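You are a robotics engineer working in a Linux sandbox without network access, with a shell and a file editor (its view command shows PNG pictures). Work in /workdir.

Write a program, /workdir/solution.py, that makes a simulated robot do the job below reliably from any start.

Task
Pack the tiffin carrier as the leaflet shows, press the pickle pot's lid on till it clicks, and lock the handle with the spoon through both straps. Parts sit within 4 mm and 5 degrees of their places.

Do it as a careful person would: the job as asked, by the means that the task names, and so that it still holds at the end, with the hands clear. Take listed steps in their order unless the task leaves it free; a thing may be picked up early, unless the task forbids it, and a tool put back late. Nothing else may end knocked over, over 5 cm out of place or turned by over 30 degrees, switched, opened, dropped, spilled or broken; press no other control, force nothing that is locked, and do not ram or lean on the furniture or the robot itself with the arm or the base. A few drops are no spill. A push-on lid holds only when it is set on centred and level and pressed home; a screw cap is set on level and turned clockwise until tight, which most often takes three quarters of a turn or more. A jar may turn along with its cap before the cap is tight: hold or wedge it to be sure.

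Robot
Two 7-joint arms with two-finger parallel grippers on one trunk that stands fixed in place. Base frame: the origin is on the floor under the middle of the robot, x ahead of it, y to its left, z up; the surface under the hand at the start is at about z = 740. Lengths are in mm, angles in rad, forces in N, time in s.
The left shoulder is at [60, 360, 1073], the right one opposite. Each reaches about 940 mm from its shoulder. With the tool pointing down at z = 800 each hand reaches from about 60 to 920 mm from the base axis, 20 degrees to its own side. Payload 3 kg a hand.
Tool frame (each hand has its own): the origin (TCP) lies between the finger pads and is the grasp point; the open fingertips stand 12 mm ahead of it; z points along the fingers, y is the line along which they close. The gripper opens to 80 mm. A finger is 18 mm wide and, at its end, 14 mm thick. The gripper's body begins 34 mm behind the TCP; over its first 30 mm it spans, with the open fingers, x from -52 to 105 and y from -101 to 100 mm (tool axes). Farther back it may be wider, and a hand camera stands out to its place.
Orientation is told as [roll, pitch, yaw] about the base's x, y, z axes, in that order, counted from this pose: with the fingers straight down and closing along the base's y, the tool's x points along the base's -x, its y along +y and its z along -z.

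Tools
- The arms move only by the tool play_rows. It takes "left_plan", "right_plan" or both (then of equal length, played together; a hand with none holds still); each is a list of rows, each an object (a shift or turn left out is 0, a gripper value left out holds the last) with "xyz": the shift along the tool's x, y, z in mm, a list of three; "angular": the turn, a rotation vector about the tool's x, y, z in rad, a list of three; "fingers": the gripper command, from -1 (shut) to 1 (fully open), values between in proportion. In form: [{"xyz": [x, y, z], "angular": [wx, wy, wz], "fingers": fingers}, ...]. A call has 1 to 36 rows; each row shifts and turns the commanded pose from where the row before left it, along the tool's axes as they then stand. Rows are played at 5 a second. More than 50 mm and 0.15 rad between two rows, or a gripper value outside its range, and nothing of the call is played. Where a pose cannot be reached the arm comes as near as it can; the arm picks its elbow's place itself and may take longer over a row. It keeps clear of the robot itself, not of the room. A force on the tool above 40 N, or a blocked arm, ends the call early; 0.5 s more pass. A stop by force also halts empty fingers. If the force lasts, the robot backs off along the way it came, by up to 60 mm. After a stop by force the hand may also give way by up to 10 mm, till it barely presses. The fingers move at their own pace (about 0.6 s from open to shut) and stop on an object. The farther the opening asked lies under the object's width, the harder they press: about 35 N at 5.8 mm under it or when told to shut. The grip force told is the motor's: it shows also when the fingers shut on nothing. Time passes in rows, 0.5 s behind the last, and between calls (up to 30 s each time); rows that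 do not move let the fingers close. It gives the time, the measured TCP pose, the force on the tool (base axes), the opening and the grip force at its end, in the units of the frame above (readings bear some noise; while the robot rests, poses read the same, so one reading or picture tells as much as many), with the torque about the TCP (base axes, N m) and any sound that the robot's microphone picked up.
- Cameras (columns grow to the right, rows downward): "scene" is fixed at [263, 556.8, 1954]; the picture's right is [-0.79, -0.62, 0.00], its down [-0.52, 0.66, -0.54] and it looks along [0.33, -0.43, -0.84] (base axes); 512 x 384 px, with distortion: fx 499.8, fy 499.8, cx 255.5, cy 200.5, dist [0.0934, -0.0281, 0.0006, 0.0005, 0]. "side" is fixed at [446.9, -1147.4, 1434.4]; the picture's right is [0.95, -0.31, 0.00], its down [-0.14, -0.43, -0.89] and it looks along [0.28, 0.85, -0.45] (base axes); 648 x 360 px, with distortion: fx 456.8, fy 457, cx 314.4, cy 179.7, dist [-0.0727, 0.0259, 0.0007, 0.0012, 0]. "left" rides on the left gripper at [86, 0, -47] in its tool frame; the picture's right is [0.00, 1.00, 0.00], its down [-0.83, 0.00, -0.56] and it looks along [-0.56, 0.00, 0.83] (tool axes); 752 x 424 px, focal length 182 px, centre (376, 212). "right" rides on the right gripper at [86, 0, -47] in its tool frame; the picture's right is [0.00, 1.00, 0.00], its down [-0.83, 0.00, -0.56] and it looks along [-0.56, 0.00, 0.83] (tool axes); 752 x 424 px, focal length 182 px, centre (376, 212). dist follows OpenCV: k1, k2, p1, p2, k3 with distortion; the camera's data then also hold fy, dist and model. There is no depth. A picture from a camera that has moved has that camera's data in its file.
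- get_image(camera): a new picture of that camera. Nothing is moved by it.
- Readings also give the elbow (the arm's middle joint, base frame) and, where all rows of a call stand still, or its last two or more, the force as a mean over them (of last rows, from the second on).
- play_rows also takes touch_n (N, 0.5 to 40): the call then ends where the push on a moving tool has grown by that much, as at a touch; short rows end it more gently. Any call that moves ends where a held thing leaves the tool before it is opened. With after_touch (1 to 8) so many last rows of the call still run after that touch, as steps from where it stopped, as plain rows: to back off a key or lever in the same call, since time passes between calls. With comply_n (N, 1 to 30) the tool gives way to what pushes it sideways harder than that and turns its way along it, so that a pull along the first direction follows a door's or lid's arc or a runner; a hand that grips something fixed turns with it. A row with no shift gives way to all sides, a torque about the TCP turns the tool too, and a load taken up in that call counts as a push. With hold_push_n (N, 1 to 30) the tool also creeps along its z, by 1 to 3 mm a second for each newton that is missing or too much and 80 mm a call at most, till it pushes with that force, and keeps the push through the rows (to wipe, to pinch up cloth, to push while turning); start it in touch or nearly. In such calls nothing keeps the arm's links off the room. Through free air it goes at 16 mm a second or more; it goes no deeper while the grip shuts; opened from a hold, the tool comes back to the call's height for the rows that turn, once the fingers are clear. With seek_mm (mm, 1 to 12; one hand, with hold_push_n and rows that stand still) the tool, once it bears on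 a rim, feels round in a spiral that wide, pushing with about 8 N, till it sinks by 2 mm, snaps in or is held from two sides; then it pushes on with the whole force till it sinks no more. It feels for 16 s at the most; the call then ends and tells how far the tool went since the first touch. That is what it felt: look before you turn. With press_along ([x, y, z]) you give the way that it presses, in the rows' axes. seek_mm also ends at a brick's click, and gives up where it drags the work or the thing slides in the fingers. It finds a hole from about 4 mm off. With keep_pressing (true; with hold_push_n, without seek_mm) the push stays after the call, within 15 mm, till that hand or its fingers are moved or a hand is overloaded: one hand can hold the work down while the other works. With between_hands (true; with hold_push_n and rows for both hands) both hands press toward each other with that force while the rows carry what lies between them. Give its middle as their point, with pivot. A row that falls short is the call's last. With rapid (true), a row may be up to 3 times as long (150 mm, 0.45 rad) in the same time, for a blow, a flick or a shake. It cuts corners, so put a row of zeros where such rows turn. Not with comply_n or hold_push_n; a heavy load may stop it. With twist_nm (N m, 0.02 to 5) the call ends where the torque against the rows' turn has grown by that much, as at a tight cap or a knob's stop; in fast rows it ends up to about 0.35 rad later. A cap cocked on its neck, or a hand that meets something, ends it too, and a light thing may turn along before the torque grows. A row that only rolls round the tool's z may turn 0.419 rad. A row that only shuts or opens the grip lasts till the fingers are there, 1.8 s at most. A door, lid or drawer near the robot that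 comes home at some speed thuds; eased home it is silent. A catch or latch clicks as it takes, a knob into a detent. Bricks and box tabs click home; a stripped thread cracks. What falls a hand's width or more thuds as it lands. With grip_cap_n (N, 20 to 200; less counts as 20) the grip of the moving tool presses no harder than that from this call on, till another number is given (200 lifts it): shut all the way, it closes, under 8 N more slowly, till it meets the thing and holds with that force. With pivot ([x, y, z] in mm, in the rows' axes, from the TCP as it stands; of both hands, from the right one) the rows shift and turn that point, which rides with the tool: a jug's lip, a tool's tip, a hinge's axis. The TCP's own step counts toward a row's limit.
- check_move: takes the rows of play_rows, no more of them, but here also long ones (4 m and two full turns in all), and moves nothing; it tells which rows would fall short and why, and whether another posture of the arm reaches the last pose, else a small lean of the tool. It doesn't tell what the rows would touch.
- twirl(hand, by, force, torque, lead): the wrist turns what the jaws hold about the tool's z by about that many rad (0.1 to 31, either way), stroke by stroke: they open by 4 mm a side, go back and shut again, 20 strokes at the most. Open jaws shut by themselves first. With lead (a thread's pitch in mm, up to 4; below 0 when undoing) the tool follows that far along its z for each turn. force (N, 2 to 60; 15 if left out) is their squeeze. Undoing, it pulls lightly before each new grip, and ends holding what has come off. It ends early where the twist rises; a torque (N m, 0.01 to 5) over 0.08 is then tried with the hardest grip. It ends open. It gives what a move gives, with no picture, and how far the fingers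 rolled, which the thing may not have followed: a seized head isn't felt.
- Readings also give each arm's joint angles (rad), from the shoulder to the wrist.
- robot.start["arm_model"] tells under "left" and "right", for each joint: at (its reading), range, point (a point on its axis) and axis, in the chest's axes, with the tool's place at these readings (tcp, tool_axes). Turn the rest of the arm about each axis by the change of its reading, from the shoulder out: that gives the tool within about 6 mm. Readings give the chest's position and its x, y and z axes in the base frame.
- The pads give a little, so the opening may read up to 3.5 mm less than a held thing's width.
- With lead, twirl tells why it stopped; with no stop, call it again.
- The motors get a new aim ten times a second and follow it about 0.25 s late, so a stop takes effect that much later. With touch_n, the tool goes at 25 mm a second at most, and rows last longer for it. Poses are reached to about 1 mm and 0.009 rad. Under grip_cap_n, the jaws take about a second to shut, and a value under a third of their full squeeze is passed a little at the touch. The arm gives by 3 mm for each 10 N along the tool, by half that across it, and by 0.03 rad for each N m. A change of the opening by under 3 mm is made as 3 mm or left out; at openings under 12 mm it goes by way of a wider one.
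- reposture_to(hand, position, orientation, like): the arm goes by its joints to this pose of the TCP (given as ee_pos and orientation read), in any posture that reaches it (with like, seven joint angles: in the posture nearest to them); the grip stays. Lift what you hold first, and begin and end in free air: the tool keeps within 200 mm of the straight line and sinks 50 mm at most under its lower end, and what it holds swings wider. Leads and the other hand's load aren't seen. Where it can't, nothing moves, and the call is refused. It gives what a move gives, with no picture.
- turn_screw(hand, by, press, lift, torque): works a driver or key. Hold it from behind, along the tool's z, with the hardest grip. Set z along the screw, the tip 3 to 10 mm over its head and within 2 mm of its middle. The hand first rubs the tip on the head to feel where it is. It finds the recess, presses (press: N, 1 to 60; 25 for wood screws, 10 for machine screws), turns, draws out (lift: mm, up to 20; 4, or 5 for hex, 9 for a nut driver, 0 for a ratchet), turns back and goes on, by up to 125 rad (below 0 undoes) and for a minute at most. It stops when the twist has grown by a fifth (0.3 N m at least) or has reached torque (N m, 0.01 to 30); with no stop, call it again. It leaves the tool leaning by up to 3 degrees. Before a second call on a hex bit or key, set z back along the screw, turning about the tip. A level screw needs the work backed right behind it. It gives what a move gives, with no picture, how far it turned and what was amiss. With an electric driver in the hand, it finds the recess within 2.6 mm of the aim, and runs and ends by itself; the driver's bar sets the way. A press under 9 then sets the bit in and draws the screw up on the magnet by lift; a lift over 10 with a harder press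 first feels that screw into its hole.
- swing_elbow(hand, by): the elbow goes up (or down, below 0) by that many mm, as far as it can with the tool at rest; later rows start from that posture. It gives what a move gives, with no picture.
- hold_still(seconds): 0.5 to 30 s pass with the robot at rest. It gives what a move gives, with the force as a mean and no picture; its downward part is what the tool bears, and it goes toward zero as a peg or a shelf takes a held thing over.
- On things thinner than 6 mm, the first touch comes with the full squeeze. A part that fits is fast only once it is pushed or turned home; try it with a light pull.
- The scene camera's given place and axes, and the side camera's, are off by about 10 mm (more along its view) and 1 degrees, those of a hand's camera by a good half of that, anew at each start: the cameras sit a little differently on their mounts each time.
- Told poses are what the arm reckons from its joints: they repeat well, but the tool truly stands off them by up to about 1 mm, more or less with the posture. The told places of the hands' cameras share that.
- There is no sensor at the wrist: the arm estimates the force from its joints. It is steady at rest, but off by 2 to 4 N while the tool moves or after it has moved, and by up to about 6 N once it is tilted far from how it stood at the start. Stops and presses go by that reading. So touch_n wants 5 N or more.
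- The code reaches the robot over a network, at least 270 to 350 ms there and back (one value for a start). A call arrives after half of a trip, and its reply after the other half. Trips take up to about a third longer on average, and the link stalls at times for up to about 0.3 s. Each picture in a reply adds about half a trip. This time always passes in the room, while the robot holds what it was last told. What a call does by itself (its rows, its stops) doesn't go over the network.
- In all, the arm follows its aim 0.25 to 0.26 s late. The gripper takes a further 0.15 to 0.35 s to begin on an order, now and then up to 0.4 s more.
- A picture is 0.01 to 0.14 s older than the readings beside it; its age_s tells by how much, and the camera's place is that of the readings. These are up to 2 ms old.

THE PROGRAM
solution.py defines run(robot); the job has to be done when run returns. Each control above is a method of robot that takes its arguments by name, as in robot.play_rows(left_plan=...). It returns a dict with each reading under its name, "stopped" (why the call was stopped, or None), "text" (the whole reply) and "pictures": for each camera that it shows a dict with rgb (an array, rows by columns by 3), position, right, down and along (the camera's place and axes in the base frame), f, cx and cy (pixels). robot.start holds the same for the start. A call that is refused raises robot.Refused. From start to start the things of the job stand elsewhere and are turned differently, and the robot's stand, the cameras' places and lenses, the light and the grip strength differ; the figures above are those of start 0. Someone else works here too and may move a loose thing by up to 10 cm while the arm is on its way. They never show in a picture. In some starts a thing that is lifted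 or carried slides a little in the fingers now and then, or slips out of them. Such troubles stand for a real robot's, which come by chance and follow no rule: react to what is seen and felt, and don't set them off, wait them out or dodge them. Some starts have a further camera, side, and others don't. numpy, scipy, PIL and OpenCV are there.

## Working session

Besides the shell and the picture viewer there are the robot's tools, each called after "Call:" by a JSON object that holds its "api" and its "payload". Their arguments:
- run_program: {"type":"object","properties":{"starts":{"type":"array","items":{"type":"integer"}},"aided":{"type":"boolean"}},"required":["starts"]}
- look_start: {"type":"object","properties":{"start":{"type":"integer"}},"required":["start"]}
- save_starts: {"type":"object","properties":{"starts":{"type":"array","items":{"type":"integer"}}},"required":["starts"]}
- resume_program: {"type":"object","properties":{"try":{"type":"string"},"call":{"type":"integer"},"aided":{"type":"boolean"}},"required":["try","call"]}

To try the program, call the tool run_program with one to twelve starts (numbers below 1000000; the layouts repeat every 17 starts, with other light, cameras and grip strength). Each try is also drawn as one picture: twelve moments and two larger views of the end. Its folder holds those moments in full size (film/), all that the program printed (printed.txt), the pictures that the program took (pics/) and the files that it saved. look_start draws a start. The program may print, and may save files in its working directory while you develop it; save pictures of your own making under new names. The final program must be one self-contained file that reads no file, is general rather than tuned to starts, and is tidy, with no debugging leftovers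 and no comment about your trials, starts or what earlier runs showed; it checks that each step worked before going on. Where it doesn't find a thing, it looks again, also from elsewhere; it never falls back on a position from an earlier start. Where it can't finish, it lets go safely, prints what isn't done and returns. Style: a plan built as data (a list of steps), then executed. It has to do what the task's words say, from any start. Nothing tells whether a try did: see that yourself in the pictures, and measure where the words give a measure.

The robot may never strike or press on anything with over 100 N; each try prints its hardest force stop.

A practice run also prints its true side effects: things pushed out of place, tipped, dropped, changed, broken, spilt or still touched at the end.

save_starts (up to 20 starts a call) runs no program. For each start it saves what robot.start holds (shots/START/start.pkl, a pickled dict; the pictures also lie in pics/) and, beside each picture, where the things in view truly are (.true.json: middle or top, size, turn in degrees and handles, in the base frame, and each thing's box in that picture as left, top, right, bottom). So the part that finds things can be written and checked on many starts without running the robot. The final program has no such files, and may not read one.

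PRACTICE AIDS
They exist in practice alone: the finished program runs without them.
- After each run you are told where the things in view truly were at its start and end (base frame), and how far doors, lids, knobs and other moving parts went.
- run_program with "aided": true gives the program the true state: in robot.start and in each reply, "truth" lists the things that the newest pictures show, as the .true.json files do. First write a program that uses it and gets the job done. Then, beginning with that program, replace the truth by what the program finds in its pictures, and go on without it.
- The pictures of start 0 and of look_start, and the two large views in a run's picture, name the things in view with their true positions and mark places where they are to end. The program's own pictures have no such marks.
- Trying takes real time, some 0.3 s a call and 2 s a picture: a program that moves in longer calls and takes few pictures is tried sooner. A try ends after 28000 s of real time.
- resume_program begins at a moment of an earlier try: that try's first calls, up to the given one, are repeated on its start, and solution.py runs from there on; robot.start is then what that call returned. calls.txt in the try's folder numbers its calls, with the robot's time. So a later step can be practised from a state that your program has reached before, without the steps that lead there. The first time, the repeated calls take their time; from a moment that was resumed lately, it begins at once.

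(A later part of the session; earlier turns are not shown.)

```bash
cd /workdir && cat src/30_arm.py src/40_parts.py
```

```text
# ---------------------------------------------------------------- arms

WRIST_BACK, WRIST_OFFSET, ARM_LENGTH = 207.0, 88.0, 719.0
WRIST_RANGE = (-3.648, 2.077)
FINGERTIP = 10.5
GENTLE, FIRM = 20, 200      # limits of the grip's force, in N


class Trouble(Exception):
    """A step did not go as it should have."""


@dataclass
class Pace:
    """The longest shift and turn of one row."""
    shift: float
    turn: float


BRISK, STEADY, SLOW, CREEP = Pace(45, 0.135), Pace(26, 0.09), Pace(6, 0.03), Pace(1.2, 0.01)


def in_rows(start, end):
    """The way to a pose in as few rows as the robot takes."""
    distance, angle = gap(start, end)
    count = int(max(distance / 49.5, angle / 0.148)) + 1
    return [between(start, end, (k + 1) / count) for k in range(count)]


def easing(rows):
    """The shares of a way that are done after each row; the first row and the last are shorter."""
    steps = np.ones(int(np.ceil(rows)) + 1 if rows > 1 else 1)
    steps[[0, -1]] = 0.5
    return np.cumsum(steps) / steps.sum()


def tool_yaw(tool):
    """The yaw that a tool would have if it were turned to point down by the shortest way."""
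    return np.arctan2(-tool[1, 0] - tool[0, 1], tool[1, 1] - tool[0, 0])


def pointing_down(tool):
    return tool_pose(tool[:3, 3], tool_yaw(tool))


def drawn_back(tool, distance):
    return tool @ pose(-distance * Z)


class Arm:
    """One arm with its gripper and its camera."""

    def __init__(self, robot, name):
        self.robot, self.name = robot, name
        self.side = 1 if name == "left" else -1
        start = self.reading = robot.start
        self.shoulder = np.add(start["chest position"],
                               np.dot(start["arm_model"][name]["point"][0], start["chest axes"]))
        self.home = tool_pose((420, self.side * 450, 1080))
        self.posture = start[name + "_joint angles"]
        self.mount = NOMINAL_MOUNT          # where the camera sits
        self.told_mount = NOMINAL_MOUNT     # where the robot takes it to sit
        self.aim = self.tool
        self.sounds = ""

    # What the arm can do.

    def wrist(self, tools):
        """Where the wrist stands, as near to the shoulder as may be, for tool poses."""
        axis = tools[..., :3, 2]
        flange = tools[..., :3, 3] - WRIST_BACK * axis
        away = flange - self.shoulder
        return flange - WRIST_OFFSET * unit(away - axis * np.sum(away * axis, -1, keepdims=True))

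    def spare_reach(self, tools):
        return ARM_LENGTH - norm(self.wrist(tools) - self.shoulder)

    def wrist_turn(self, tools):
        """The last joint's angle for tool poses, and how far that is from its limits."""
        axis = tools[..., :3, 2]
        outward = tools[..., :3, 3] - WRIST_BACK * axis - self.wrist(tools)
        turn = self.side * np.arctan2(-np.sum(outward * tools[..., :3, 1], -1),
                                      -np.sum(outward * tools[..., :3, 0], -1))
        middle, half = np.mean(WRIST_RANGE), np.ptp(WRIST_RANGE) / 2
        off_middle = wrap(turn - middle)
        return middle + off_middle, half - np.abs(off_middle)

    def swing(self, start, end):
        """The turn about the vertical from one tool pose to another that the last joint allows."""
        def yaw(tool):
            away = tool[:3, 3] - self.shoulder
            return np.arctan2(away[1], away[0]) + self.side * self.wrist_turn(tool)[0]
        rough = yaw(end) - yaw(start)
        return rough + wrap(tool_yaw(end) - tool_yaw(start) - rough)

    def leg(self, start, end, pace):
        """Poses, one for each row, that lead straight from start to end."""
        swing = self.swing(start, end)
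        if gap(start, end)[1] < 0.3 and abs(swing) > np.pi:
            swing = wrap(swing)
        unswung = pose(end[:3, 3], rotation(-swing * Z) @ end[:3, :3])
        distance, lean = gap(start, unswung)
        poses = []
        for share in easing(max(distance / pace.shift, (abs(swing) + lean) / pace.turn)):
            at = between(start, unswung, share)
            poses.append(pose(at[:3, 3], rotation(share * swing * Z) @ at[:3, :3]))
        return poses

    # What the arm tells.

    @property
    def tool(self):
        axes = Rotation.from_euler("xyz", self.reading[self.name + "_orientation"]).as_matrix()
        return pose(self.reading[self.name + "_ee_pos"], axes @ TOOL_DOWN)

    @property
    def opening(self):
        return self.reading[self.name + "_opening"]

    @property
    def squeeze(self):
        return self.reading[self.name + "_grasp_force"]

    @property
    def wound(self):
        """Whether the elbow has wandered aside."""
        return abs(self.reading[self.name + "_joint angles"][2]) > 0.7

    def grips(self, width):
        return 0.5 * width < self.opening < width + 4 and self.squeeze > 8

    def look(self):
        """A new view.  Its camera's place tells the tool's pose best, so moves go on from that."""
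        reply = self.robot.get_image(camera=self.name)
        self.sounds += reply.get("heard") or ""
        view = View(reply["pictures"][self.name], self.mount, self.opening, self.told_mount)
        self.aim = view.tool
        return view

    # What the arm does.

    def play(self, poses, opening=None, **options):
        """Go through these poses, one a row.  Returns why the arm stopped early, or None."""
        poses = [step for a, b in zip([self.aim] + poses, poses) for step in in_rows(a, b)]
        for first in range(0, len(poses), 36):
            rows = []
            for target in poses[first:first + 36]:
                step = inverse(self.aim) @ target
                rows.append({"xyz": step[:3, 3].tolist(), "angular": rotation_vector(step).tolist()})
                self.aim = target
            if opening is not None and first == 0:
                rows[0]["fingers"] = float(np.clip(opening / 40 - 1, -1, 1))
            try:
                self.reading = self.robot.play_rows(**{self.name + "_plan": rows}, **options)
            except self.robot.Refused as refusal:
                self.aim = self.tool
                raise Trouble(f"the {self.name} arm refused a move: {refusal}") from None
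            self.sounds += self.reading.get("heard") or ""
            distance, angle = gap(self.aim, self.tool)
            if self.reading["stopped"] or distance > 12 or angle > 0.06:
                self.aim = self.tool
                return self.reading["stopped"] or "fell short"
        return None

    def move(self, *targets, pace=BRISK, **options):
        poses = []
        for target in targets:
            poses += self.leg(poses[-1] if poses else self.aim, target, pace)
        return self.play(poses, **options)

    def unwind(self):
        """At home: bring the elbow back up."""
        with contextlib.suppress(self.robot.Refused):
            self.reading = self.robot.reposture_to(hand=self.name, position=self.home[:3, 3].tolist(),
                                                   orientation=[0, 0, 0], like=self.posture)
            self.aim = self.tool

    def set_opening(self, opening, **options):
        """Open or shut the fingers.  A jolt may halt them, so the order is given till they rest."""
        for attempt in range(5):
            before = self.opening
            stopped = self.play([self.aim], opening, **options)
            if attempt and not stopped and abs(self.opening - before) < 0.3:
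                break

    def shut_on(self, part):
        self.set_opening(0, grip_cap_n=part.squeeze)


# ---------------------------------------------------------------- the parts
# A part's own frame has its origin under its middle and z up.  The frame's
# straps, the handle's plate and the spoon's stem lie along x.

TIN_RADIUS, TIN_HEIGHT = 57.5, 52.0
STRAP_AT, STRAP_TOP = 60.6, 194.7
SLOT_LOW, SLOT_HIGH = 174.0, 181.5
BOWL_AT, SPOON_TIP, SPOON_TRAVEL = 78.0, -100.0, 168.0
STEEL, HOLLOW = dict(contrast=1, layer="white"), dict(contrast=-1, layer="white")
RED, BLUE = dict(contrast=1, layer="red"), dict(contrast=1, layer="blue")


def facing(edges, eye, low=-1.0, high=1.0):
    """The part of a circle whose outward side is turned so far toward the eye."""
    toward = np.sum(edges.outward * unit((eye - edges.points) * (1, 1, 0)), 1)
    return edges.only((toward >= low) & (toward <= high))


def rod_outline(start, end, radius, eye, **look):
    start, end = np.asarray(start, float), np.asarray(end, float)
    axis = unit(end - start)
    to_eye = eye - start - axis * np.dot(eye - start, axis)
    near = min(radius / max(norm(to_eye), 1e-6), 0.99)
    across = np.cross(axis, unit(to_eye)) * np.sqrt(1 - near ** 2)
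    sides = [near * unit(to_eye) + sign * across for sign in (-1, 1)]
    return [line(start + radius * side, end + radius * side, side, **look) for side in sides]


def silhouette(cloud, eye, count, **look):
    """The outline of a convex cloud of points, evenly spread as the eye sees it."""
    sight = cloud - eye
    axes = np.linalg.svd(sight.mean(0)[None])[2]
    flat = sight @ axes[1:].T / (sight @ axes[0])[:, None]
    hull = cv2.convexHull(flat.astype(np.float32), returnPoints=False)[:, 0]
    corners = cloud[np.r_[hull, hull[0]]]
    length = np.r_[0, np.cumsum(norm(np.diff(unit(corners - eye), axis=0)))]
    marks = np.interp(np.linspace(0, length[-1], count, endpoint=False), length, np.arange(len(corners)))
    sides = np.diff(corners, axis=0)[marks.astype(int)]
    points = corners[marks.astype(int)] + (marks % 1)[:, None] * sides
    outward = unit(np.cross(sides, points - eye))
    outward *= np.sign(np.sum(outward * (points - cloud.mean(0)), 1))[:, None]
    return Edges(points, unit(sides), outward, **look)


def not_behind(edges, eye, inside):
    """The points whose line of sight doesn't pass through the space that inside() tells."""
    depth = np.arange(3.0, 150.0, 3.0)[None, :, None]
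    sight = edges.points[:, None] + depth * unit(eye - edges.points)[:, None]
    return edges.only(~inside(sight).any(1))


def in_drum(radius, low, high):
    return lambda p: (norm(p[..., :2]) < radius) & (p[..., 2] > low) & (p[..., 2] < high)


def tin_outline(eye):
    return [circle(TIN_RADIUS, 50.9, **STEEL), circle(54.7, 50.5, **HOLLOW)]


def lid_outline(eye):
    rim = not_behind(circle(TIN_RADIUS, 8.3, **STEEL), eye, in_drum(15, 10, 29))
    knob_top = facing(circle(13.6, 26.8, 30, **HOLLOW), eye, high=-0.1)
    knob_foot = facing(circle(13.6, 13, 40, weight=2, **HOLLOW), eye, low=0.3)
    return [rim, knob_top, knob_foot] + rod_outline((0, 0, 15), (0, 0, 25), 13.6, eye, weight=2, **HOLLOW)


def pot_outline(eye):
    return [facing(circle(19.7, 27.4, 60, **STEEL), eye, high=-0.3), circle(17.7, 27.4, 60, **HOLLOW),
            facing(circle(22.2, 1.2, 60, weight=0.5, **STEEL), eye, low=0.3)]


def pot_lid_outline(eye):
    return [facing(circle(23.6, 10.8, 72, **BLUE), eye, high=0.0), facing(circle(23.5, 0, 72, **BLUE), eye, low=0.15)]


def grip_outline(eye):
    return silhouette(np.vstack([drum(8, -40, 40), drum(6.3, -42, 42)])[:, ::-1] + 42 * Z, eye, 90, weight=1.5, **RED)


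def handle_outline(eye):
    top, edges = 3.4, []
    for sign in (-1, 1):
        end = top if sign * eye[0] < 71 else 0.5
        edges += [line((-69, sign * 19, top), (69, sign * 19, top), sign * Y, 3, **STEEL),
                  line((sign * 71, -17, end), (sign * 71, 17, end), sign * X, **STEEL)]
        if sign * eye[0] > 57.3:
            edges.append(line((sign * 64, -11, top), (sign * 64, 11, top), -sign * X, **STEEL))
        if sign * eye[0] < 64:
            edges.append(line((sign * 57.3, -11, top), (sign * 57.3, 11, top), sign * X, **STEEL))

    def in_grip(p):
        return (np.abs(p[..., 0]) < 46) & (np.hypot(p[..., 1], p[..., 2] - 42) < 10)

    return [not_behind(part, eye, in_grip) for part in edges] + [grip_outline(eye)]


def handle_side_outline(eye):
    """What shows of the handle when it lies on its side: the plate's narrow upper face and the grip."""
    edges = [grip_outline(eye)]
    for sign in (-1, 1):
        face = 2 + 2.2 * sign
        edges += [line((-69, -18.6, face), (69, -18.6, face), sign * Z, 3, **STEEL),
                  line((sign * 71, -18.6, 1), (sign * 71, -18.6, 3), sign * X, 1, weight=2, **STEEL)]
    return edges


def bowl_outline(eye):
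    angles = np.linspace(-2.6, 2.6, 44)
    return [Edges((22.1, 15, 0) * heading(angles) + (BOWL_AT, 0, 0.4),
                  unit((22.1, 15, 0) * heading(angles + np.pi / 2)), heading(angles), **STEEL)]


def spoon_outline(eye):
    """The spoon's origin lies on the upper face of its stem."""
    edges = bowl_outline(eye) + [line((SPOON_TIP, -1, 0), (SPOON_TIP, 1, 0), -X, 1, weight=2, **STEEL)]
    for sign in (-1, 1):
        edges += [line((-88, sign * 5, 0), (53, sign * 5, 0), sign * Y, 3, **STEEL),
                  line((-99, sign * 2, 0), (-91, sign * 4.7, 0), sign * Y, 1.5, **STEEL)]
    return edges


def strap_outline(eye, sign, low):
    """One strap from this height up.  Its flanks mirror the room, but its narrow top faces are bright."""
    corners = [(-11.8, low), (-11.8, 185), (-4.5, STRAP_TOP), (4.5, STRAP_TOP), (11.8, 185), (11.8, low)]
    front = 1.5 * np.sign(eye[0] - sign * STRAP_AT)
    edges = []
    for a, b in zip(corners, corners[1:]):
        a, b = np.array([sign * STRAP_AT, *a]), np.array([sign * STRAP_AT, *b])
        along = unit(b - a)
        outward = np.cross(X, along)
        turned_to_eye = np.dot(outward, unit(eye - a))
        if outward[2] > 0.1 and turned_to_eye > 0.2:
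            edges += [line(a + along + x * X, b - along + x * X, x * X, count=7, weight=2, **STEEL)
                      for x in (-1.5, 1.5)]
        else:
            face = -front if turned_to_eye > 0 else front
            edges.append(line(a + along + face * X, b - along + face * X, outward + face * X / 3,
                              6 if norm(b - a) > 30 else 2, weight=0.6))
    return edges


def frame_outline(eye, filled=0.0, low=14.0):
    """Edges of the frame, filled with tins up to a height; the straps from low upward."""
    base = facing(circle(62.0, 4.0, 120, **STEEL), eye, low=0.05 if filled else -1)
    edges = [base.only(np.abs(base.points[:, 1]) > 14)] + strap_outline(eye, -1, low) + strap_outline(eye, 1, low)
    return [not_behind(part, eye, in_drum(TIN_RADIUS + 0.5, 8, filled)) for part in edges] if filled else edges


def leaflet_outline(eye):
    """The leaflet is a tent of card.  Its origin lies in the middle of its front edge."""
    edges = [line((0, -205, 1), (0, 205, 1), -X, 8, **STEEL)]
    for sign in (-1, 1):
        foot, ridge = np.array([0, sign * 210, 0]), np.array([96, sign * 210, 265])
        knee = foot + 0.15 * (ridge - foot)
        edges += [line(foot, knee, sign * Y, 4, weight=2, **STEEL), line(knee, ridge, sign * Y, 10)]
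    return edges


@dataclass
class Solid:
    """An upright column with a rounded, oblong footprint."""
    place: np.ndarray
    half: tuple
    rounding: float
    top: float

    def at(self, place):
        return Solid(place @ self.place, self.half, self.rounding, self.top)

    @property
    def summit(self):
        return self.place[2, 3] + self.top

    def offsets(self, points):
        """How far points lie beside the column, and how far above it."""
        x, y, z = np.moveaxis(points - self.place[:3, 3], -1, 0)
        cos, sin = np.cos(yaw_of(self.place)), np.sin(yaw_of(self.place))
        along, across = np.abs(cos * x + sin * y) - self.half[0], np.abs(cos * y - sin * x) - self.half[1]
        return np.hypot(np.maximum(along, 0), np.maximum(across, 0)) - self.rounding, z - self.top

    def distance(self, points):
        beside, above = self.offsets(points)
        return np.hypot(np.maximum(beside, 0), np.maximum(above, 0)) + np.minimum(np.maximum(beside, above), 0)

    def underside(self):
        """Points spread over the footprint."""
        reach = np.add(self.half, self.rounding)
        grid = box_corners(*(np.linspace(-r, r, int(r / 9) + 2) for r in reach), (0,))
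        over = np.maximum(np.abs(grid[:, :2]) - self.half, 0)
        grid[:, :2] -= np.sign(grid[:, :2]) * unit(over) * np.maximum(norm(over) - self.rounding, 0)[:, None]
        return carry(self.place, grid)


def column(radius, top, half=(0, 0), at=(0, 0, 0)):
    return Solid(pose(at), half, radius, top)


@dataclass(eq=False)
class Hold:
    """A way to hold a part: the tool's pose in the part's frame and what speaks against it."""
    grip: np.ndarray
    cost: float = 0.0


@dataclass(eq=False)
class Pull(Hold):
    """A way to slide a part with one finger of the open hand."""
    ways: tuple = (90,)         # the directions in which it can slide the part, in degrees from the part's x
    sink: float = 20.0          # how far the fingertip first sinks, unless it meets the part


LEANS = {0: 0, -12: 0.3, -24: 1.8, -36: 4, 12: 6, 18: 10}     # farther forward, the camera sinks below a rim


def holds(point, yaws, leans=LEANS, rolls={0: 0}):
    """Holds at a point.  Leans, and rolls about the part's x, are given in degrees with their cost."""
    return [Hold(pose(point, rotation(rad(roll) * X)) @ tool_pose((0, 0, 0), rad(yaw), rad(lean)),
                 leans[lean] + rolls[roll]) for yaw, lean, roll in itertools.product(yaws, leans, rolls)]


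def pulls(point, ways, sink):
    """Pulls that begin with one fingertip at a point and the other one higher."""
    result = []
    for lean, yaw, side in itertools.product((0, -12, 12, -24, 24), range(0, 360, 30), (-1, 1)):
        tool = tool_pose((0, 0, 0), rad(yaw), rad(lean)) @ pose(axes=rotation(side * rad(8) * X))
        tip = carry(tool, box_corners((-9, 9), (side * 40, side * 54), (FINGERTIP,)))
        result.append(Pull(shifted(tool, point - np.r_[tip.mean(0)[:2], tip[:, 2].min()]), abs(lean) / 12, ways, sink))
    return result


def drags(point):
    """Pulls with a finger that bears on the part at a point."""
    return pulls(point + 7 * Z, (90, 45, 135, 10, 170), 20)


def pushes(*points):
    """Pulls with a finger that comes from one of these points and meets the part's flank."""
    return [pull for x, y, z in points for pull in pulls((x, y, z), (round(np.degrees(np.arctan2(-y, -x))),), 0)]


@dataclass(eq=False)
class Part:
    name: str
    outline: callable
    solids: list
    turns: int                  # in how many turns about z it looks the same
    holds: list = None
    width: float = None         # between the shut fingers
    gape: float = None          # opening of the fingers round it
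    seat: np.ndarray = None     # its place in the frame
    hue: float = None           # of the food in it, in degrees
    squeeze: float = FIRM       # the most that it bears
    heights: tuple = (0.0,)     # at which its origin may lie over the table
    pulls: list = ()
    lying: np.ndarray = None    # if it has fallen over: the pose of its upright form in this one

    def body(self):
        """Convex clouds of points that span the part."""
        return [np.vstack([solid.underside(), solid.underside() + solid.top * Z]) for solid in self.solids]


ROUND = 36


def tin(name, seat, hue):
    """A tin is held by its rim, and pulled with one finger inside the rim."""
    hooks = [Pull(hold.grip) for hold in holds((0, 86, 58), (0, 180), {0: 0}, {-20: 0})]
    return Part(name, tin_outline, [column(TIN_RADIUS, TIN_HEIGHT)], ROUND,
                holds((0, 56, 49.5), (0, 180)), 3.5, 26, pose(seat * Z), hue, pulls=hooks)


def handle_on_side(roll, height):
    """The handle, rolled over by so many degrees.  It is then held by either end of its plate."""
    lying = pose((0, -25, height), rotation(rad(-roll) * X))
    _, ys, zs = carry(lying, box_corners((0,), (-19, 19), (0, 4))).T
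    solids = [column(0, zs.max(), (71, np.ptp(ys) / 2), (0, ys.mean(), 0)), column(0, 36, (42, 25))]
    ends = [hold for x, yaw in ((54, 180), (-54, 0))
            for hold in holds(carry(lying, (x, -13, 2)), (yaw,), {0: 0, 12: 2, -12: 3}, {90 - roll: 0})]
    flanks = pushes((0, ys.min() - 19, 10), (0, 44, 5), (-61, 12, 5), (61, 12, 5))

    def outline(eye):
        return [edges.at(lying) for edges in handle_side_outline(carry(inverse(lying), eye))]

    return Part(HANDLE.name, outline, solids, 1, ends, 4, 26, pulls=flanks, lying=lying)


FRAME = Part("frame", frame_outline,
             [column(62, 10)] + [column(0, STRAP_TOP, (1.5, 12), (x, 0, 0)) for x in (-STRAP_AT, STRAP_AT)], 2,
             holds((STRAP_AT, 0, 175), (90, -90), {**LEANS, 28: 12, 40: 15}), 3, 30)
RICE, CURRY, SALAD = tin("rice tin", 4, 42), tin("curry tin", 50, 12), tin("salad tin", 96, 78)
POT = Part("pickle pot", pot_outline, [column(22, 28)], ROUND,
           holds((0, 0, 25), (0,)), 44, 49, pose(106 * Z), squeeze=GENTLE, pulls=pushes((0, -40, 7)))
POT_LID = Part("pot lid", pot_lid_outline, [column(24, 11)], ROUND,
               holds((0, 0, 12.5), (0,), {**LEANS, 24: 11}), 46.5, 60, pose(127.5 * Z), squeeze=GENTLE,
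               pulls=drags((0, 5, 11)))
LID = Part("tiffin lid", lid_outline, [column(TIN_RADIUS, 12), column(14, 28)], ROUND,
           holds((0, 0, 24.5), (0,)), 27, 46, pose(142 * Z), pulls=pushes((0, -32, 18), (0, -76, 3)))
HANDLE = Part("handle", handle_outline, [column(0, 4, (71, 19)), column(8, 50, (36, 9))], 2,
              holds((0, 0, 38.5), (0,), {-12: 0, 0: 0.5, -24: 1.5, 20: 12}, {0: 0, -14: 2, 14: 2, -28: 6, 28: 6})
              + holds((25, 0, 38.5), (0,), {-24: 14, -36: 15, -48: 18}, {0: 0, -20: 2, 20: 2}),
              15, 36, pose(170 * Z), pulls=pushes((-60, 0, 25), (60, 0, 25), (0, -37, 1), (0, 37, 1)))
SPOON = Part("spoon", spoon_outline, [column(5, 1, (95, 0)), column(15, 1, (7, 0), (BOWL_AT, 0, 0))], 1,
             holds((BOWL_AT, 0, 0), (180,), {15: 0, 22: 0.2}) + holds((BOWL_AT, 0, 8), (180,), {10: 30}),
             27.5, 46, pose((12, 0, 177)), heights=(20.5, 4.5),
             pulls=pulls((BOWL_AT, 0, 8), (0, 180), 20))
SPOON_REST = column(0, 18, (60, 16), (0, 0, -SPOON.heights[0]))
LEAFLET = Part("leaflet", leaflet_outline,
               [column(0, 53 * (k + 1), (96 - 19 * k, 210), (96, 0, 0)) for k in range(5)], 1)
TINS = [RICE, CURRY, SALAD]
CONTENTS = TINS + [POT, POT_LID, LID, HANDLE, SPOON]
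FALLEN = [replace(POT_LID, lying=pose(11 * Z, rotation(np.pi * X))),
          handle_on_side(93, 19.2), handle_on_side(115, 26.0)]


def forms(part):
    """A part standing upright, and then the ways in which it may lie after a fall."""
    return [form for form in [FRAME, LEAFLET] + CONTENTS + FALLEN if form.name == part.name]


def carrier_outline(packed, low=14.0):
    """The outline of the frame with these parts in it: straps, base and the uppermost tin or lid."""
    tiers = [part for part in TINS + [LID] if part in packed]

    def outline(eye):
        if not tiers:
            return frame_outline(eye, 0, low)
        top = tiers[-1]
        edges = [edges.at(top.seat) for edges in top.outline(eye - top.seat[:3, 3])]
        return edges + frame_outline(eye, top.seat[2, 3] + top.solids[0].top - 3, low)

    return outline


def straps_outline(eye):
    """The straps' heads over the packed tins."""
    return frame_outline(eye, 150, 150)


def head_outline(eye):
    """The top of the packed carrier: straps, lid and handle."""
    return straps_outline(eye) + [edges.at(part.seat) for part in (LID, HANDLE)
                                  for edges in part.outline(eye - part.seat[:3, 3])]


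def spoon_pose(frame, tip):
    """The spoon in line with the slots, its tip at this x of the frame."""
    return frame @ pose((tip - SPOON_TIP, 0, (SLOT_LOW + SLOT_HIGH) / 2 + 0.5))
```

```bash
cd /workdir && cat src/45_finding.py src/55_ways.py src/70_plan.py
```

```text
# ---------------------------------------------------------------- finding things

CELL = 2.5


class Chart:
    """The edges in a set of views, drawn from above as they would lie at a given height."""

    def __init__(self, views, low, high):
        self.views = views
        xs, ys = (np.arange(a, b, CELL) for a, b in zip(low, high))
        self.grid = box_corners(xs, ys, (0,)).reshape(len(xs), len(ys), 3)
        self.free = [1 - view.cover().astype(np.float32) for view in views]
        self.slopes = {}

    def slope(self, layer, height):
        """The mean direction, along x and y, in which a layer grows brighter."""
        if (layer, height) not in self.slopes:
            total, weights = np.zeros((2,) + self.grid.shape[:2], np.float32), 0.05
            for view, free in zip(self.views, self.free):
                points = self.grid + height * Z
                uv = view.project(points)
                weight = (view.inside(uv) & (sample(free, uv) > 0.9)).astype(np.float32)
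                weight = cv2.erode(weight, np.ones((5, 5))) * (300 / (norm(points - view.eye) + 100)) ** 2
                flat = cv2.GaussianBlur(sample(view.layer(layer), uv), (0, 0), 0.7)
                slope = np.array(np.gradient(flat))
                total += weight * slope / (np.hypot(*slope) + 6)
                weights = weights + weight
            self.slopes[layer, height] = (total / weights).astype(np.float32)
        return self.slopes[layer, height]

    def likeness(self, outline, place):
        """For each cell, how well the edges agree with an outline at this height and turn."""
        kernels, total = {}, 0.0
        for edges in outline:
            edges = edges.at(place)
            cells = (edges.points[:, :2] / CELL).round().astype(int)
            for cell, height, outward in zip(cells, edges.points[:, 2], edges.outward):
                kernels.setdefault((edges.layer, 4 * round(height / 4)), []).append(
                    (*cell, *(-edges.contrast * edges.weight * outward[:2])))
            total += edges.weight * len(cells)
        score = np.zeros(self.grid.shape[:2], np.float32)
        for key, taps in kernels.items():
            taps = np.array(taps)
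            size = int(np.abs(taps[:, :2]).max())
            for axis, slope in enumerate(self.slope(*key)):
                kernel = np.zeros((2 * size + 1,) * 2, np.float32)
                np.add.at(kernel, tuple(taps[:, :2].astype(int).T + size), taps[:, 2 + axis])
                score += cv2.filter2D(slope, -1, kernel, borderType=cv2.BORDER_CONSTANT)
        return score / total

    def candidates(self, outline, yaws, height, count=5):
        """The likeliest upright poses of a thing whose origin lies at this height."""
        eyes = 150 * heading(np.pi / 4 + np.pi / 2 * np.arange(4)) + 500 * Z
        marks = [edges for eye in eyes for edges in merged(outline(eye)) if edges.contrast]
        scores = np.array([self.likeness(marks, upright(height * Z, yaw)) for yaw in yaws])
        best, found = scores.max(0), []
        for _ in range(count):
            cell = np.unravel_index(best.argmax(), best.shape)
            found.append(upright(self.grid[cell] + height * Z, yaws[scores[(slice(None), *cell)].argmax()]))
            best[norm(self.grid - self.grid[cell]) < 20] = -1
        return found


def nearest_views(views, point, count=5):
    seeing = [view for view in views if view.sees(point)]
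    return sorted(seeing, key=lambda view: norm(view.eye - point))[:count]


def ring_colours(views, place, *rings):
    """The colours along circles of given radius and height, where all of them are in sight."""
    around = heading(np.linspace(0, 2 * np.pi, 36))
    points = carry(place, [radius * around + height * Z for radius, height in rings])
    return np.hstack([sample(view.rgb, view.project(points))[:, view.sees(points).all(0)] for view in views]) + 1.0


def tin_by_colour(views, place):
    """Which tin stands at a place.  The table round it is taken as grey."""
    food, table = ring_colours(views, place, (38, 32), (80, 0))
    balanced = food.sum(0) / np.median(table / table.sum(1, keepdims=True), 0)
    hue = np.degrees(np.angle(balanced @ np.exp(2j * np.pi / 3 * np.arange(3))))
    return min(TINS, key=lambda tin: abs(wrap(tin.hue - hue, 360)))


def pot_lid_by_shade(views, place):
    """Which way up the pot's lid lies.  Its inside is darker than its rim."""
    inside, rim = ring_colours(views, place, (17.5, 11), (22.2, 11)).sum(2)
    return forms(POT_LID)[int(np.median(inside / rim) < 0.85)]


def shows_knob(views, place):
    """Whether the tiffin lid's dark knob is there.  The lid's rim alone looks like a tin's."""
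    knob, steel = ring_colours(views, place, (7, 27), (40, 11)).sum(2)
    return len(knob) > 0 and np.median(knob / steel) < 0.65


def identify(part, views, place):
    """Of the parts that have this one's outline, the one that the views show."""
    if part in TINS:
        return tin_by_colour(views, place)
    return pot_lid_by_shade(views, place) if part in forms(POT_LID) else part


def table_play(part):
    """How far a first guess of a part that stands on the table may be off."""
    return 6, 6, 2, 0, 0, 0 if part.turns == ROUND else 0.08


def detect(part, outline, chart, height):
    """The best fit of a part in a chart's views, or None.  The leaflet faces the robot; the rest lies any way."""
    spread = np.pi / 4 if part is LEAFLET else np.pi / part.turns
    yaws = [0.0] if part.turns == ROUND else np.arange(-spread, spread, rad(3))
    guesses = chart.candidates(outline, yaws, height)
    if part is FRAME:   # the chart hardly shows its thin straps
        guesses = [guess for place in guesses for guess in turned_copies(place, 40)[:20]]
    best = None
    for guess in guesses:
        views = nearest_views(chart.views, guess[:3, 3])
        if views:
            fit = fit_pose(outline, views, guess, table_play(part), (3, 2, 1.5))
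            if (fit.share > (best.share if best else 0.5) and fit.count > 30 and abs(fit.place[2, 3] - height) < 8
                    and identify(part, views, fit.place) is part):
                best = fit
    return best


def as_it_lies(part, outline, views, level):
    """A fallen part may lean on something: its leaning pose if the views bear that out far better, else level."""
    play = table_play(part)
    leaning = fit_pose(outline, views, level, (6, 6, 8, 0.1, 0.15, play[5]), (10, 6, 3, 1.5, 1.5))
    better = leaning.share > fit_pose(outline, views, level, play).share + 0.15
    return leaning.place if better and tilt_of(leaning.place) > rad(3) else level


def confirms(view, outline, place):
    """Whether a view shows this outline at this pose."""
    return fit_pose(outline, [view], place, (1, 1, 1, 0, 0, 0), (2, 1.5)).share > 0.45


def held_pose(part, view, before):
    """The fit of a held part in the tool's frame.  It may have slid along the pads or turned between them."""
    def fit(guess, *reaches):
        play = (1.5, 1.5, 1.5, 0.03, 0.03, 0 if part.turns == ROUND else 0.03)
        return fit_pose(part.outline, [view.moved(inverse(view.tool))], guess, play, (*reaches, 6, 3, 1.5, 1.5))

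    still = fit(before)
    if still.share > 0.8:
        return still
    slides = [fit(pose(shift, rotation(rad(turn) * Y)) @ before, 20, 12)
              for turn in (-24, -16, -8, 0, 8, 16, 24) for shift in (0 * Z, 6 * Z, 6 * X, -6 * X)]
    best = max(slides, key=lambda slide: slide.count)
    return best if best.count > 1.2 * still.count + 5 and best.share > still.share + 0.1 else still


def held_spoon(side_views, behind, frame, load):
    """The fit of the held spoon, from the side and from the holding hand behind it.

    The two arms reckon their poses a little differently, so the view from behind is first matched to the straps.
    The bowl lies midway between the fingers, and the stem may have swung about it.
    """
    def outline(eye):
        return [edges.at(pose(-BOWL_AT * X)) for edges in spoon_outline(eye + BOWL_AT * X)]

    seen = fit_pose(spoon_outline, side_views, behind.tool @ inverse(load.grip), (3, 3, 3, 0.02, 0.06, 0.04))
    straps = fit_pose(straps_outline, [behind], frame, (0, 3, 3, 0, 0, 0), (3, 2, 1.5))
    behind = behind.past([]).moved(frame @ inverse(straps.place) if straps.share > 0.5 else np.eye(4))
    gripped = behind.tool @ inverse(load.hold.grip)
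    tip, bowl = carry(inverse(gripped) @ seen.place, [SPOON_TIP * X, BOWL_AT * X])
    starts = [gripped @ pose(at, rotation(np.cross(X, unit(at - tip)))) for at in (BOWL_AT * X, bowl * (1, 0, 1))]
    best = max((fit_pose(outline, side_views + [behind], start, (3, 0, 3, 0.02, 0.06, 0.04), (4, 2, 1.5))
                for start in starts), key=lambda fit: fit.share)
    return replace(best, place=best.place @ pose(-BOWL_AT * X))


def displacement(part, one, other):
    """By how much a part's farthest point lies apart in two poses."""
    points = np.vstack(part.body())
    return norm(carry(one, points) - carry(other, points)).max()


# ---------------------------------------------------------------- ways through the room

def load_balls(part, held):
    """The underside of a part that has this pose in the tool's frame."""
    points = carry(held, np.vstack([solid.underside() for solid in part.solids]))
    return np.column_stack([points, np.zeros(len(points))])


def lift_needed(centres, radii, solids, table, margins):
    """For each pose, how far it must rise for its balls to keep its margin."""
    reach = radii + margins[:, None]
    lift = (table + reach - centres[..., 2]).max(1)
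    for solid in solids:
        beside, above = solid.offsets(centres)
        need = np.sqrt(np.maximum(reach ** 2 - np.maximum(beside, 0) ** 2, 0)) - above
        lift = np.maximum(lift, np.where(beside < reach, need, 0).max(1))
    return np.maximum(lift, 0)


def travelled(tools):
    """The level length of a way up to each of its poses; a turn counts as well."""
    steps = norm(np.diff(tools[:, :2, 3], axis=0)) + [70 * gap(a, b)[1] for a, b in zip(tools, tools[1:])]
    return np.r_[0, np.cumsum(steps)]


def over_things(arm, tools, shape, solids, table, slope):
    """A way's poses, each as low as the things below it and the steepest slope allow."""
    ends = tools[[0, -1], 2, 3]
    along = travelled(tools)
    margins = np.clip(5 + 0.3 * np.minimum(along, along[-1] - along), 5, 18)
    apart = np.abs(along[:, None] - along)
    tools = tools.copy()
    tools[:, 2, 3] = ends.min()
    for _ in range(3):
        heights = tools[:, 2, 3] + lift_needed(*arm_balls(arm, tools, shape), solids, table, margins)
        heights = np.maximum(heights, np.maximum(ends[0] - slope * apart[0], ends[1] - slope * apart[-1]))
        if np.abs(heights - tools[:, 2, 3]).max() < 3:
            break
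        tools[:, 2, 3] = (heights - slope * np.maximum(apart - 12, 0)).max(1)
        tools = np.array([within_reach(arm, tool, 1.3 * margin) for tool, margin in zip(tools, margins)])
    return tools


def paced(tools, pace):
    """Poses along a finely drawn way, one for each row."""
    steps = np.array([gap(a, b) for a, b in zip(tools, tools[1:])]) / (pace.shift, pace.turn)
    rows = np.r_[0, np.cumsum(np.maximum(steps.max(1), 1e-6))]
    marks = np.interp(easing(rows[-1]) * rows[-1], rows, np.arange(len(tools)))
    index = np.minimum(marks.astype(int), len(tools) - 2)
    return [between(tools[k], tools[k + 1], mark - k) for k, mark in zip(index, marks)]


def way(arm, target, layout, but=(), load=NOTHING):
    """Poses that lead to a target.  A load goes low, and round other things rather than over them."""
    start, fine = arm.aim, Pace(10, 0.08)
    shape = np.vstack([finger_balls(arm.opening), load])
    routes = [[start] + arm.leg(start, target, fine)]
    if len(load):
        sideways = np.cross(Z, unit((target - start)[:3, 3] * (1, 1, 0)))
        share = np.linspace(0, 1, len(routes[0]))
        for bulge in (-150, -100, -50, 50, 100, 150):
            offsets = bulge * np.minimum(1, 3.5 * np.minimum(share, 1 - share))[:, None] * sideways
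            routes.append([shifted(tool, offset) for tool, offset in zip(routes[0], offsets)])
    best, least = None, np.inf
    for route in routes:
        tools = over_things(arm, np.array(route), shape, layout.solids(*but), layout.table, 2.5 if len(load) else 0.8)
        cost = np.sum(np.diff(travelled(tools)) * (1 + (tools[1:, 2, 3] - tools[:, 2, 3].min()) / 20))
        if route is not routes[0]:
            middle = carry(tools[len(tools) // 2], load[:, :3]).mean(0)
            if layout.depth_on_worktop([middle])[0] < 30:
                continue
        if cost < least:
            best, least = tools, cost
    pace = STEADY if len(load) else BRISK
    poses = arm.leg(start, best[0], pace) if gap(start, best[0])[0] > 1 else []
    poses += paced(best, pace)
    return poses + arm.leg(best[-1], target, pace) if gap(best[-1], target)[0] > 0.1 else poses


# ---------------------------------------------------------------- the plan

@dataclass
class Step:
    words: str
    action: callable
    parts: tuple = ()


PLAN = [
    Step("find the parts", Packer.survey),
    Step("stand the frame where both hands reach it", Packer.place_frame),
    Step("set the rice tin in the frame", Packer.pack, (RICE,)),
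    Step("set the curry tin on the rice tin", Packer.pack, (CURRY,)),
    Step("set the salad tin on the curry tin", Packer.pack, (SALAD,)),
    Step("set the pickle pot in the salad tin", Packer.pack, (POT,)),
    Step("lay the pot's lid on the pot", Packer.pack, (POT_LID,)),
    Step("press the pot's lid on till it clicks", Packer.press, (POT_LID,)),
    Step("lay the tiffin lid on the salad tin", Packer.pack, (LID,)),
    Step("slip the handle over both straps", Packer.pack, (HANDLE,)),
    Step("lock the handle with the spoon through both straps", Packer.lock, (SPOON,)),
    Step("see that the spoon lies in its place", Packer.settle, (SPOON,)),
    Step("take the hands away", Packer.withdraw),
]


def run(robot):
    packer = Packer(robot)
    for number, step in enumerate(PLAN):
        if not packer.carry_out(step):
            packer.give_up()
            print("Not done: " + "; ".join(left.words for left in PLAN[number:]) + ".")
            return
    print("The tiffin carrier is packed and locked.")
```

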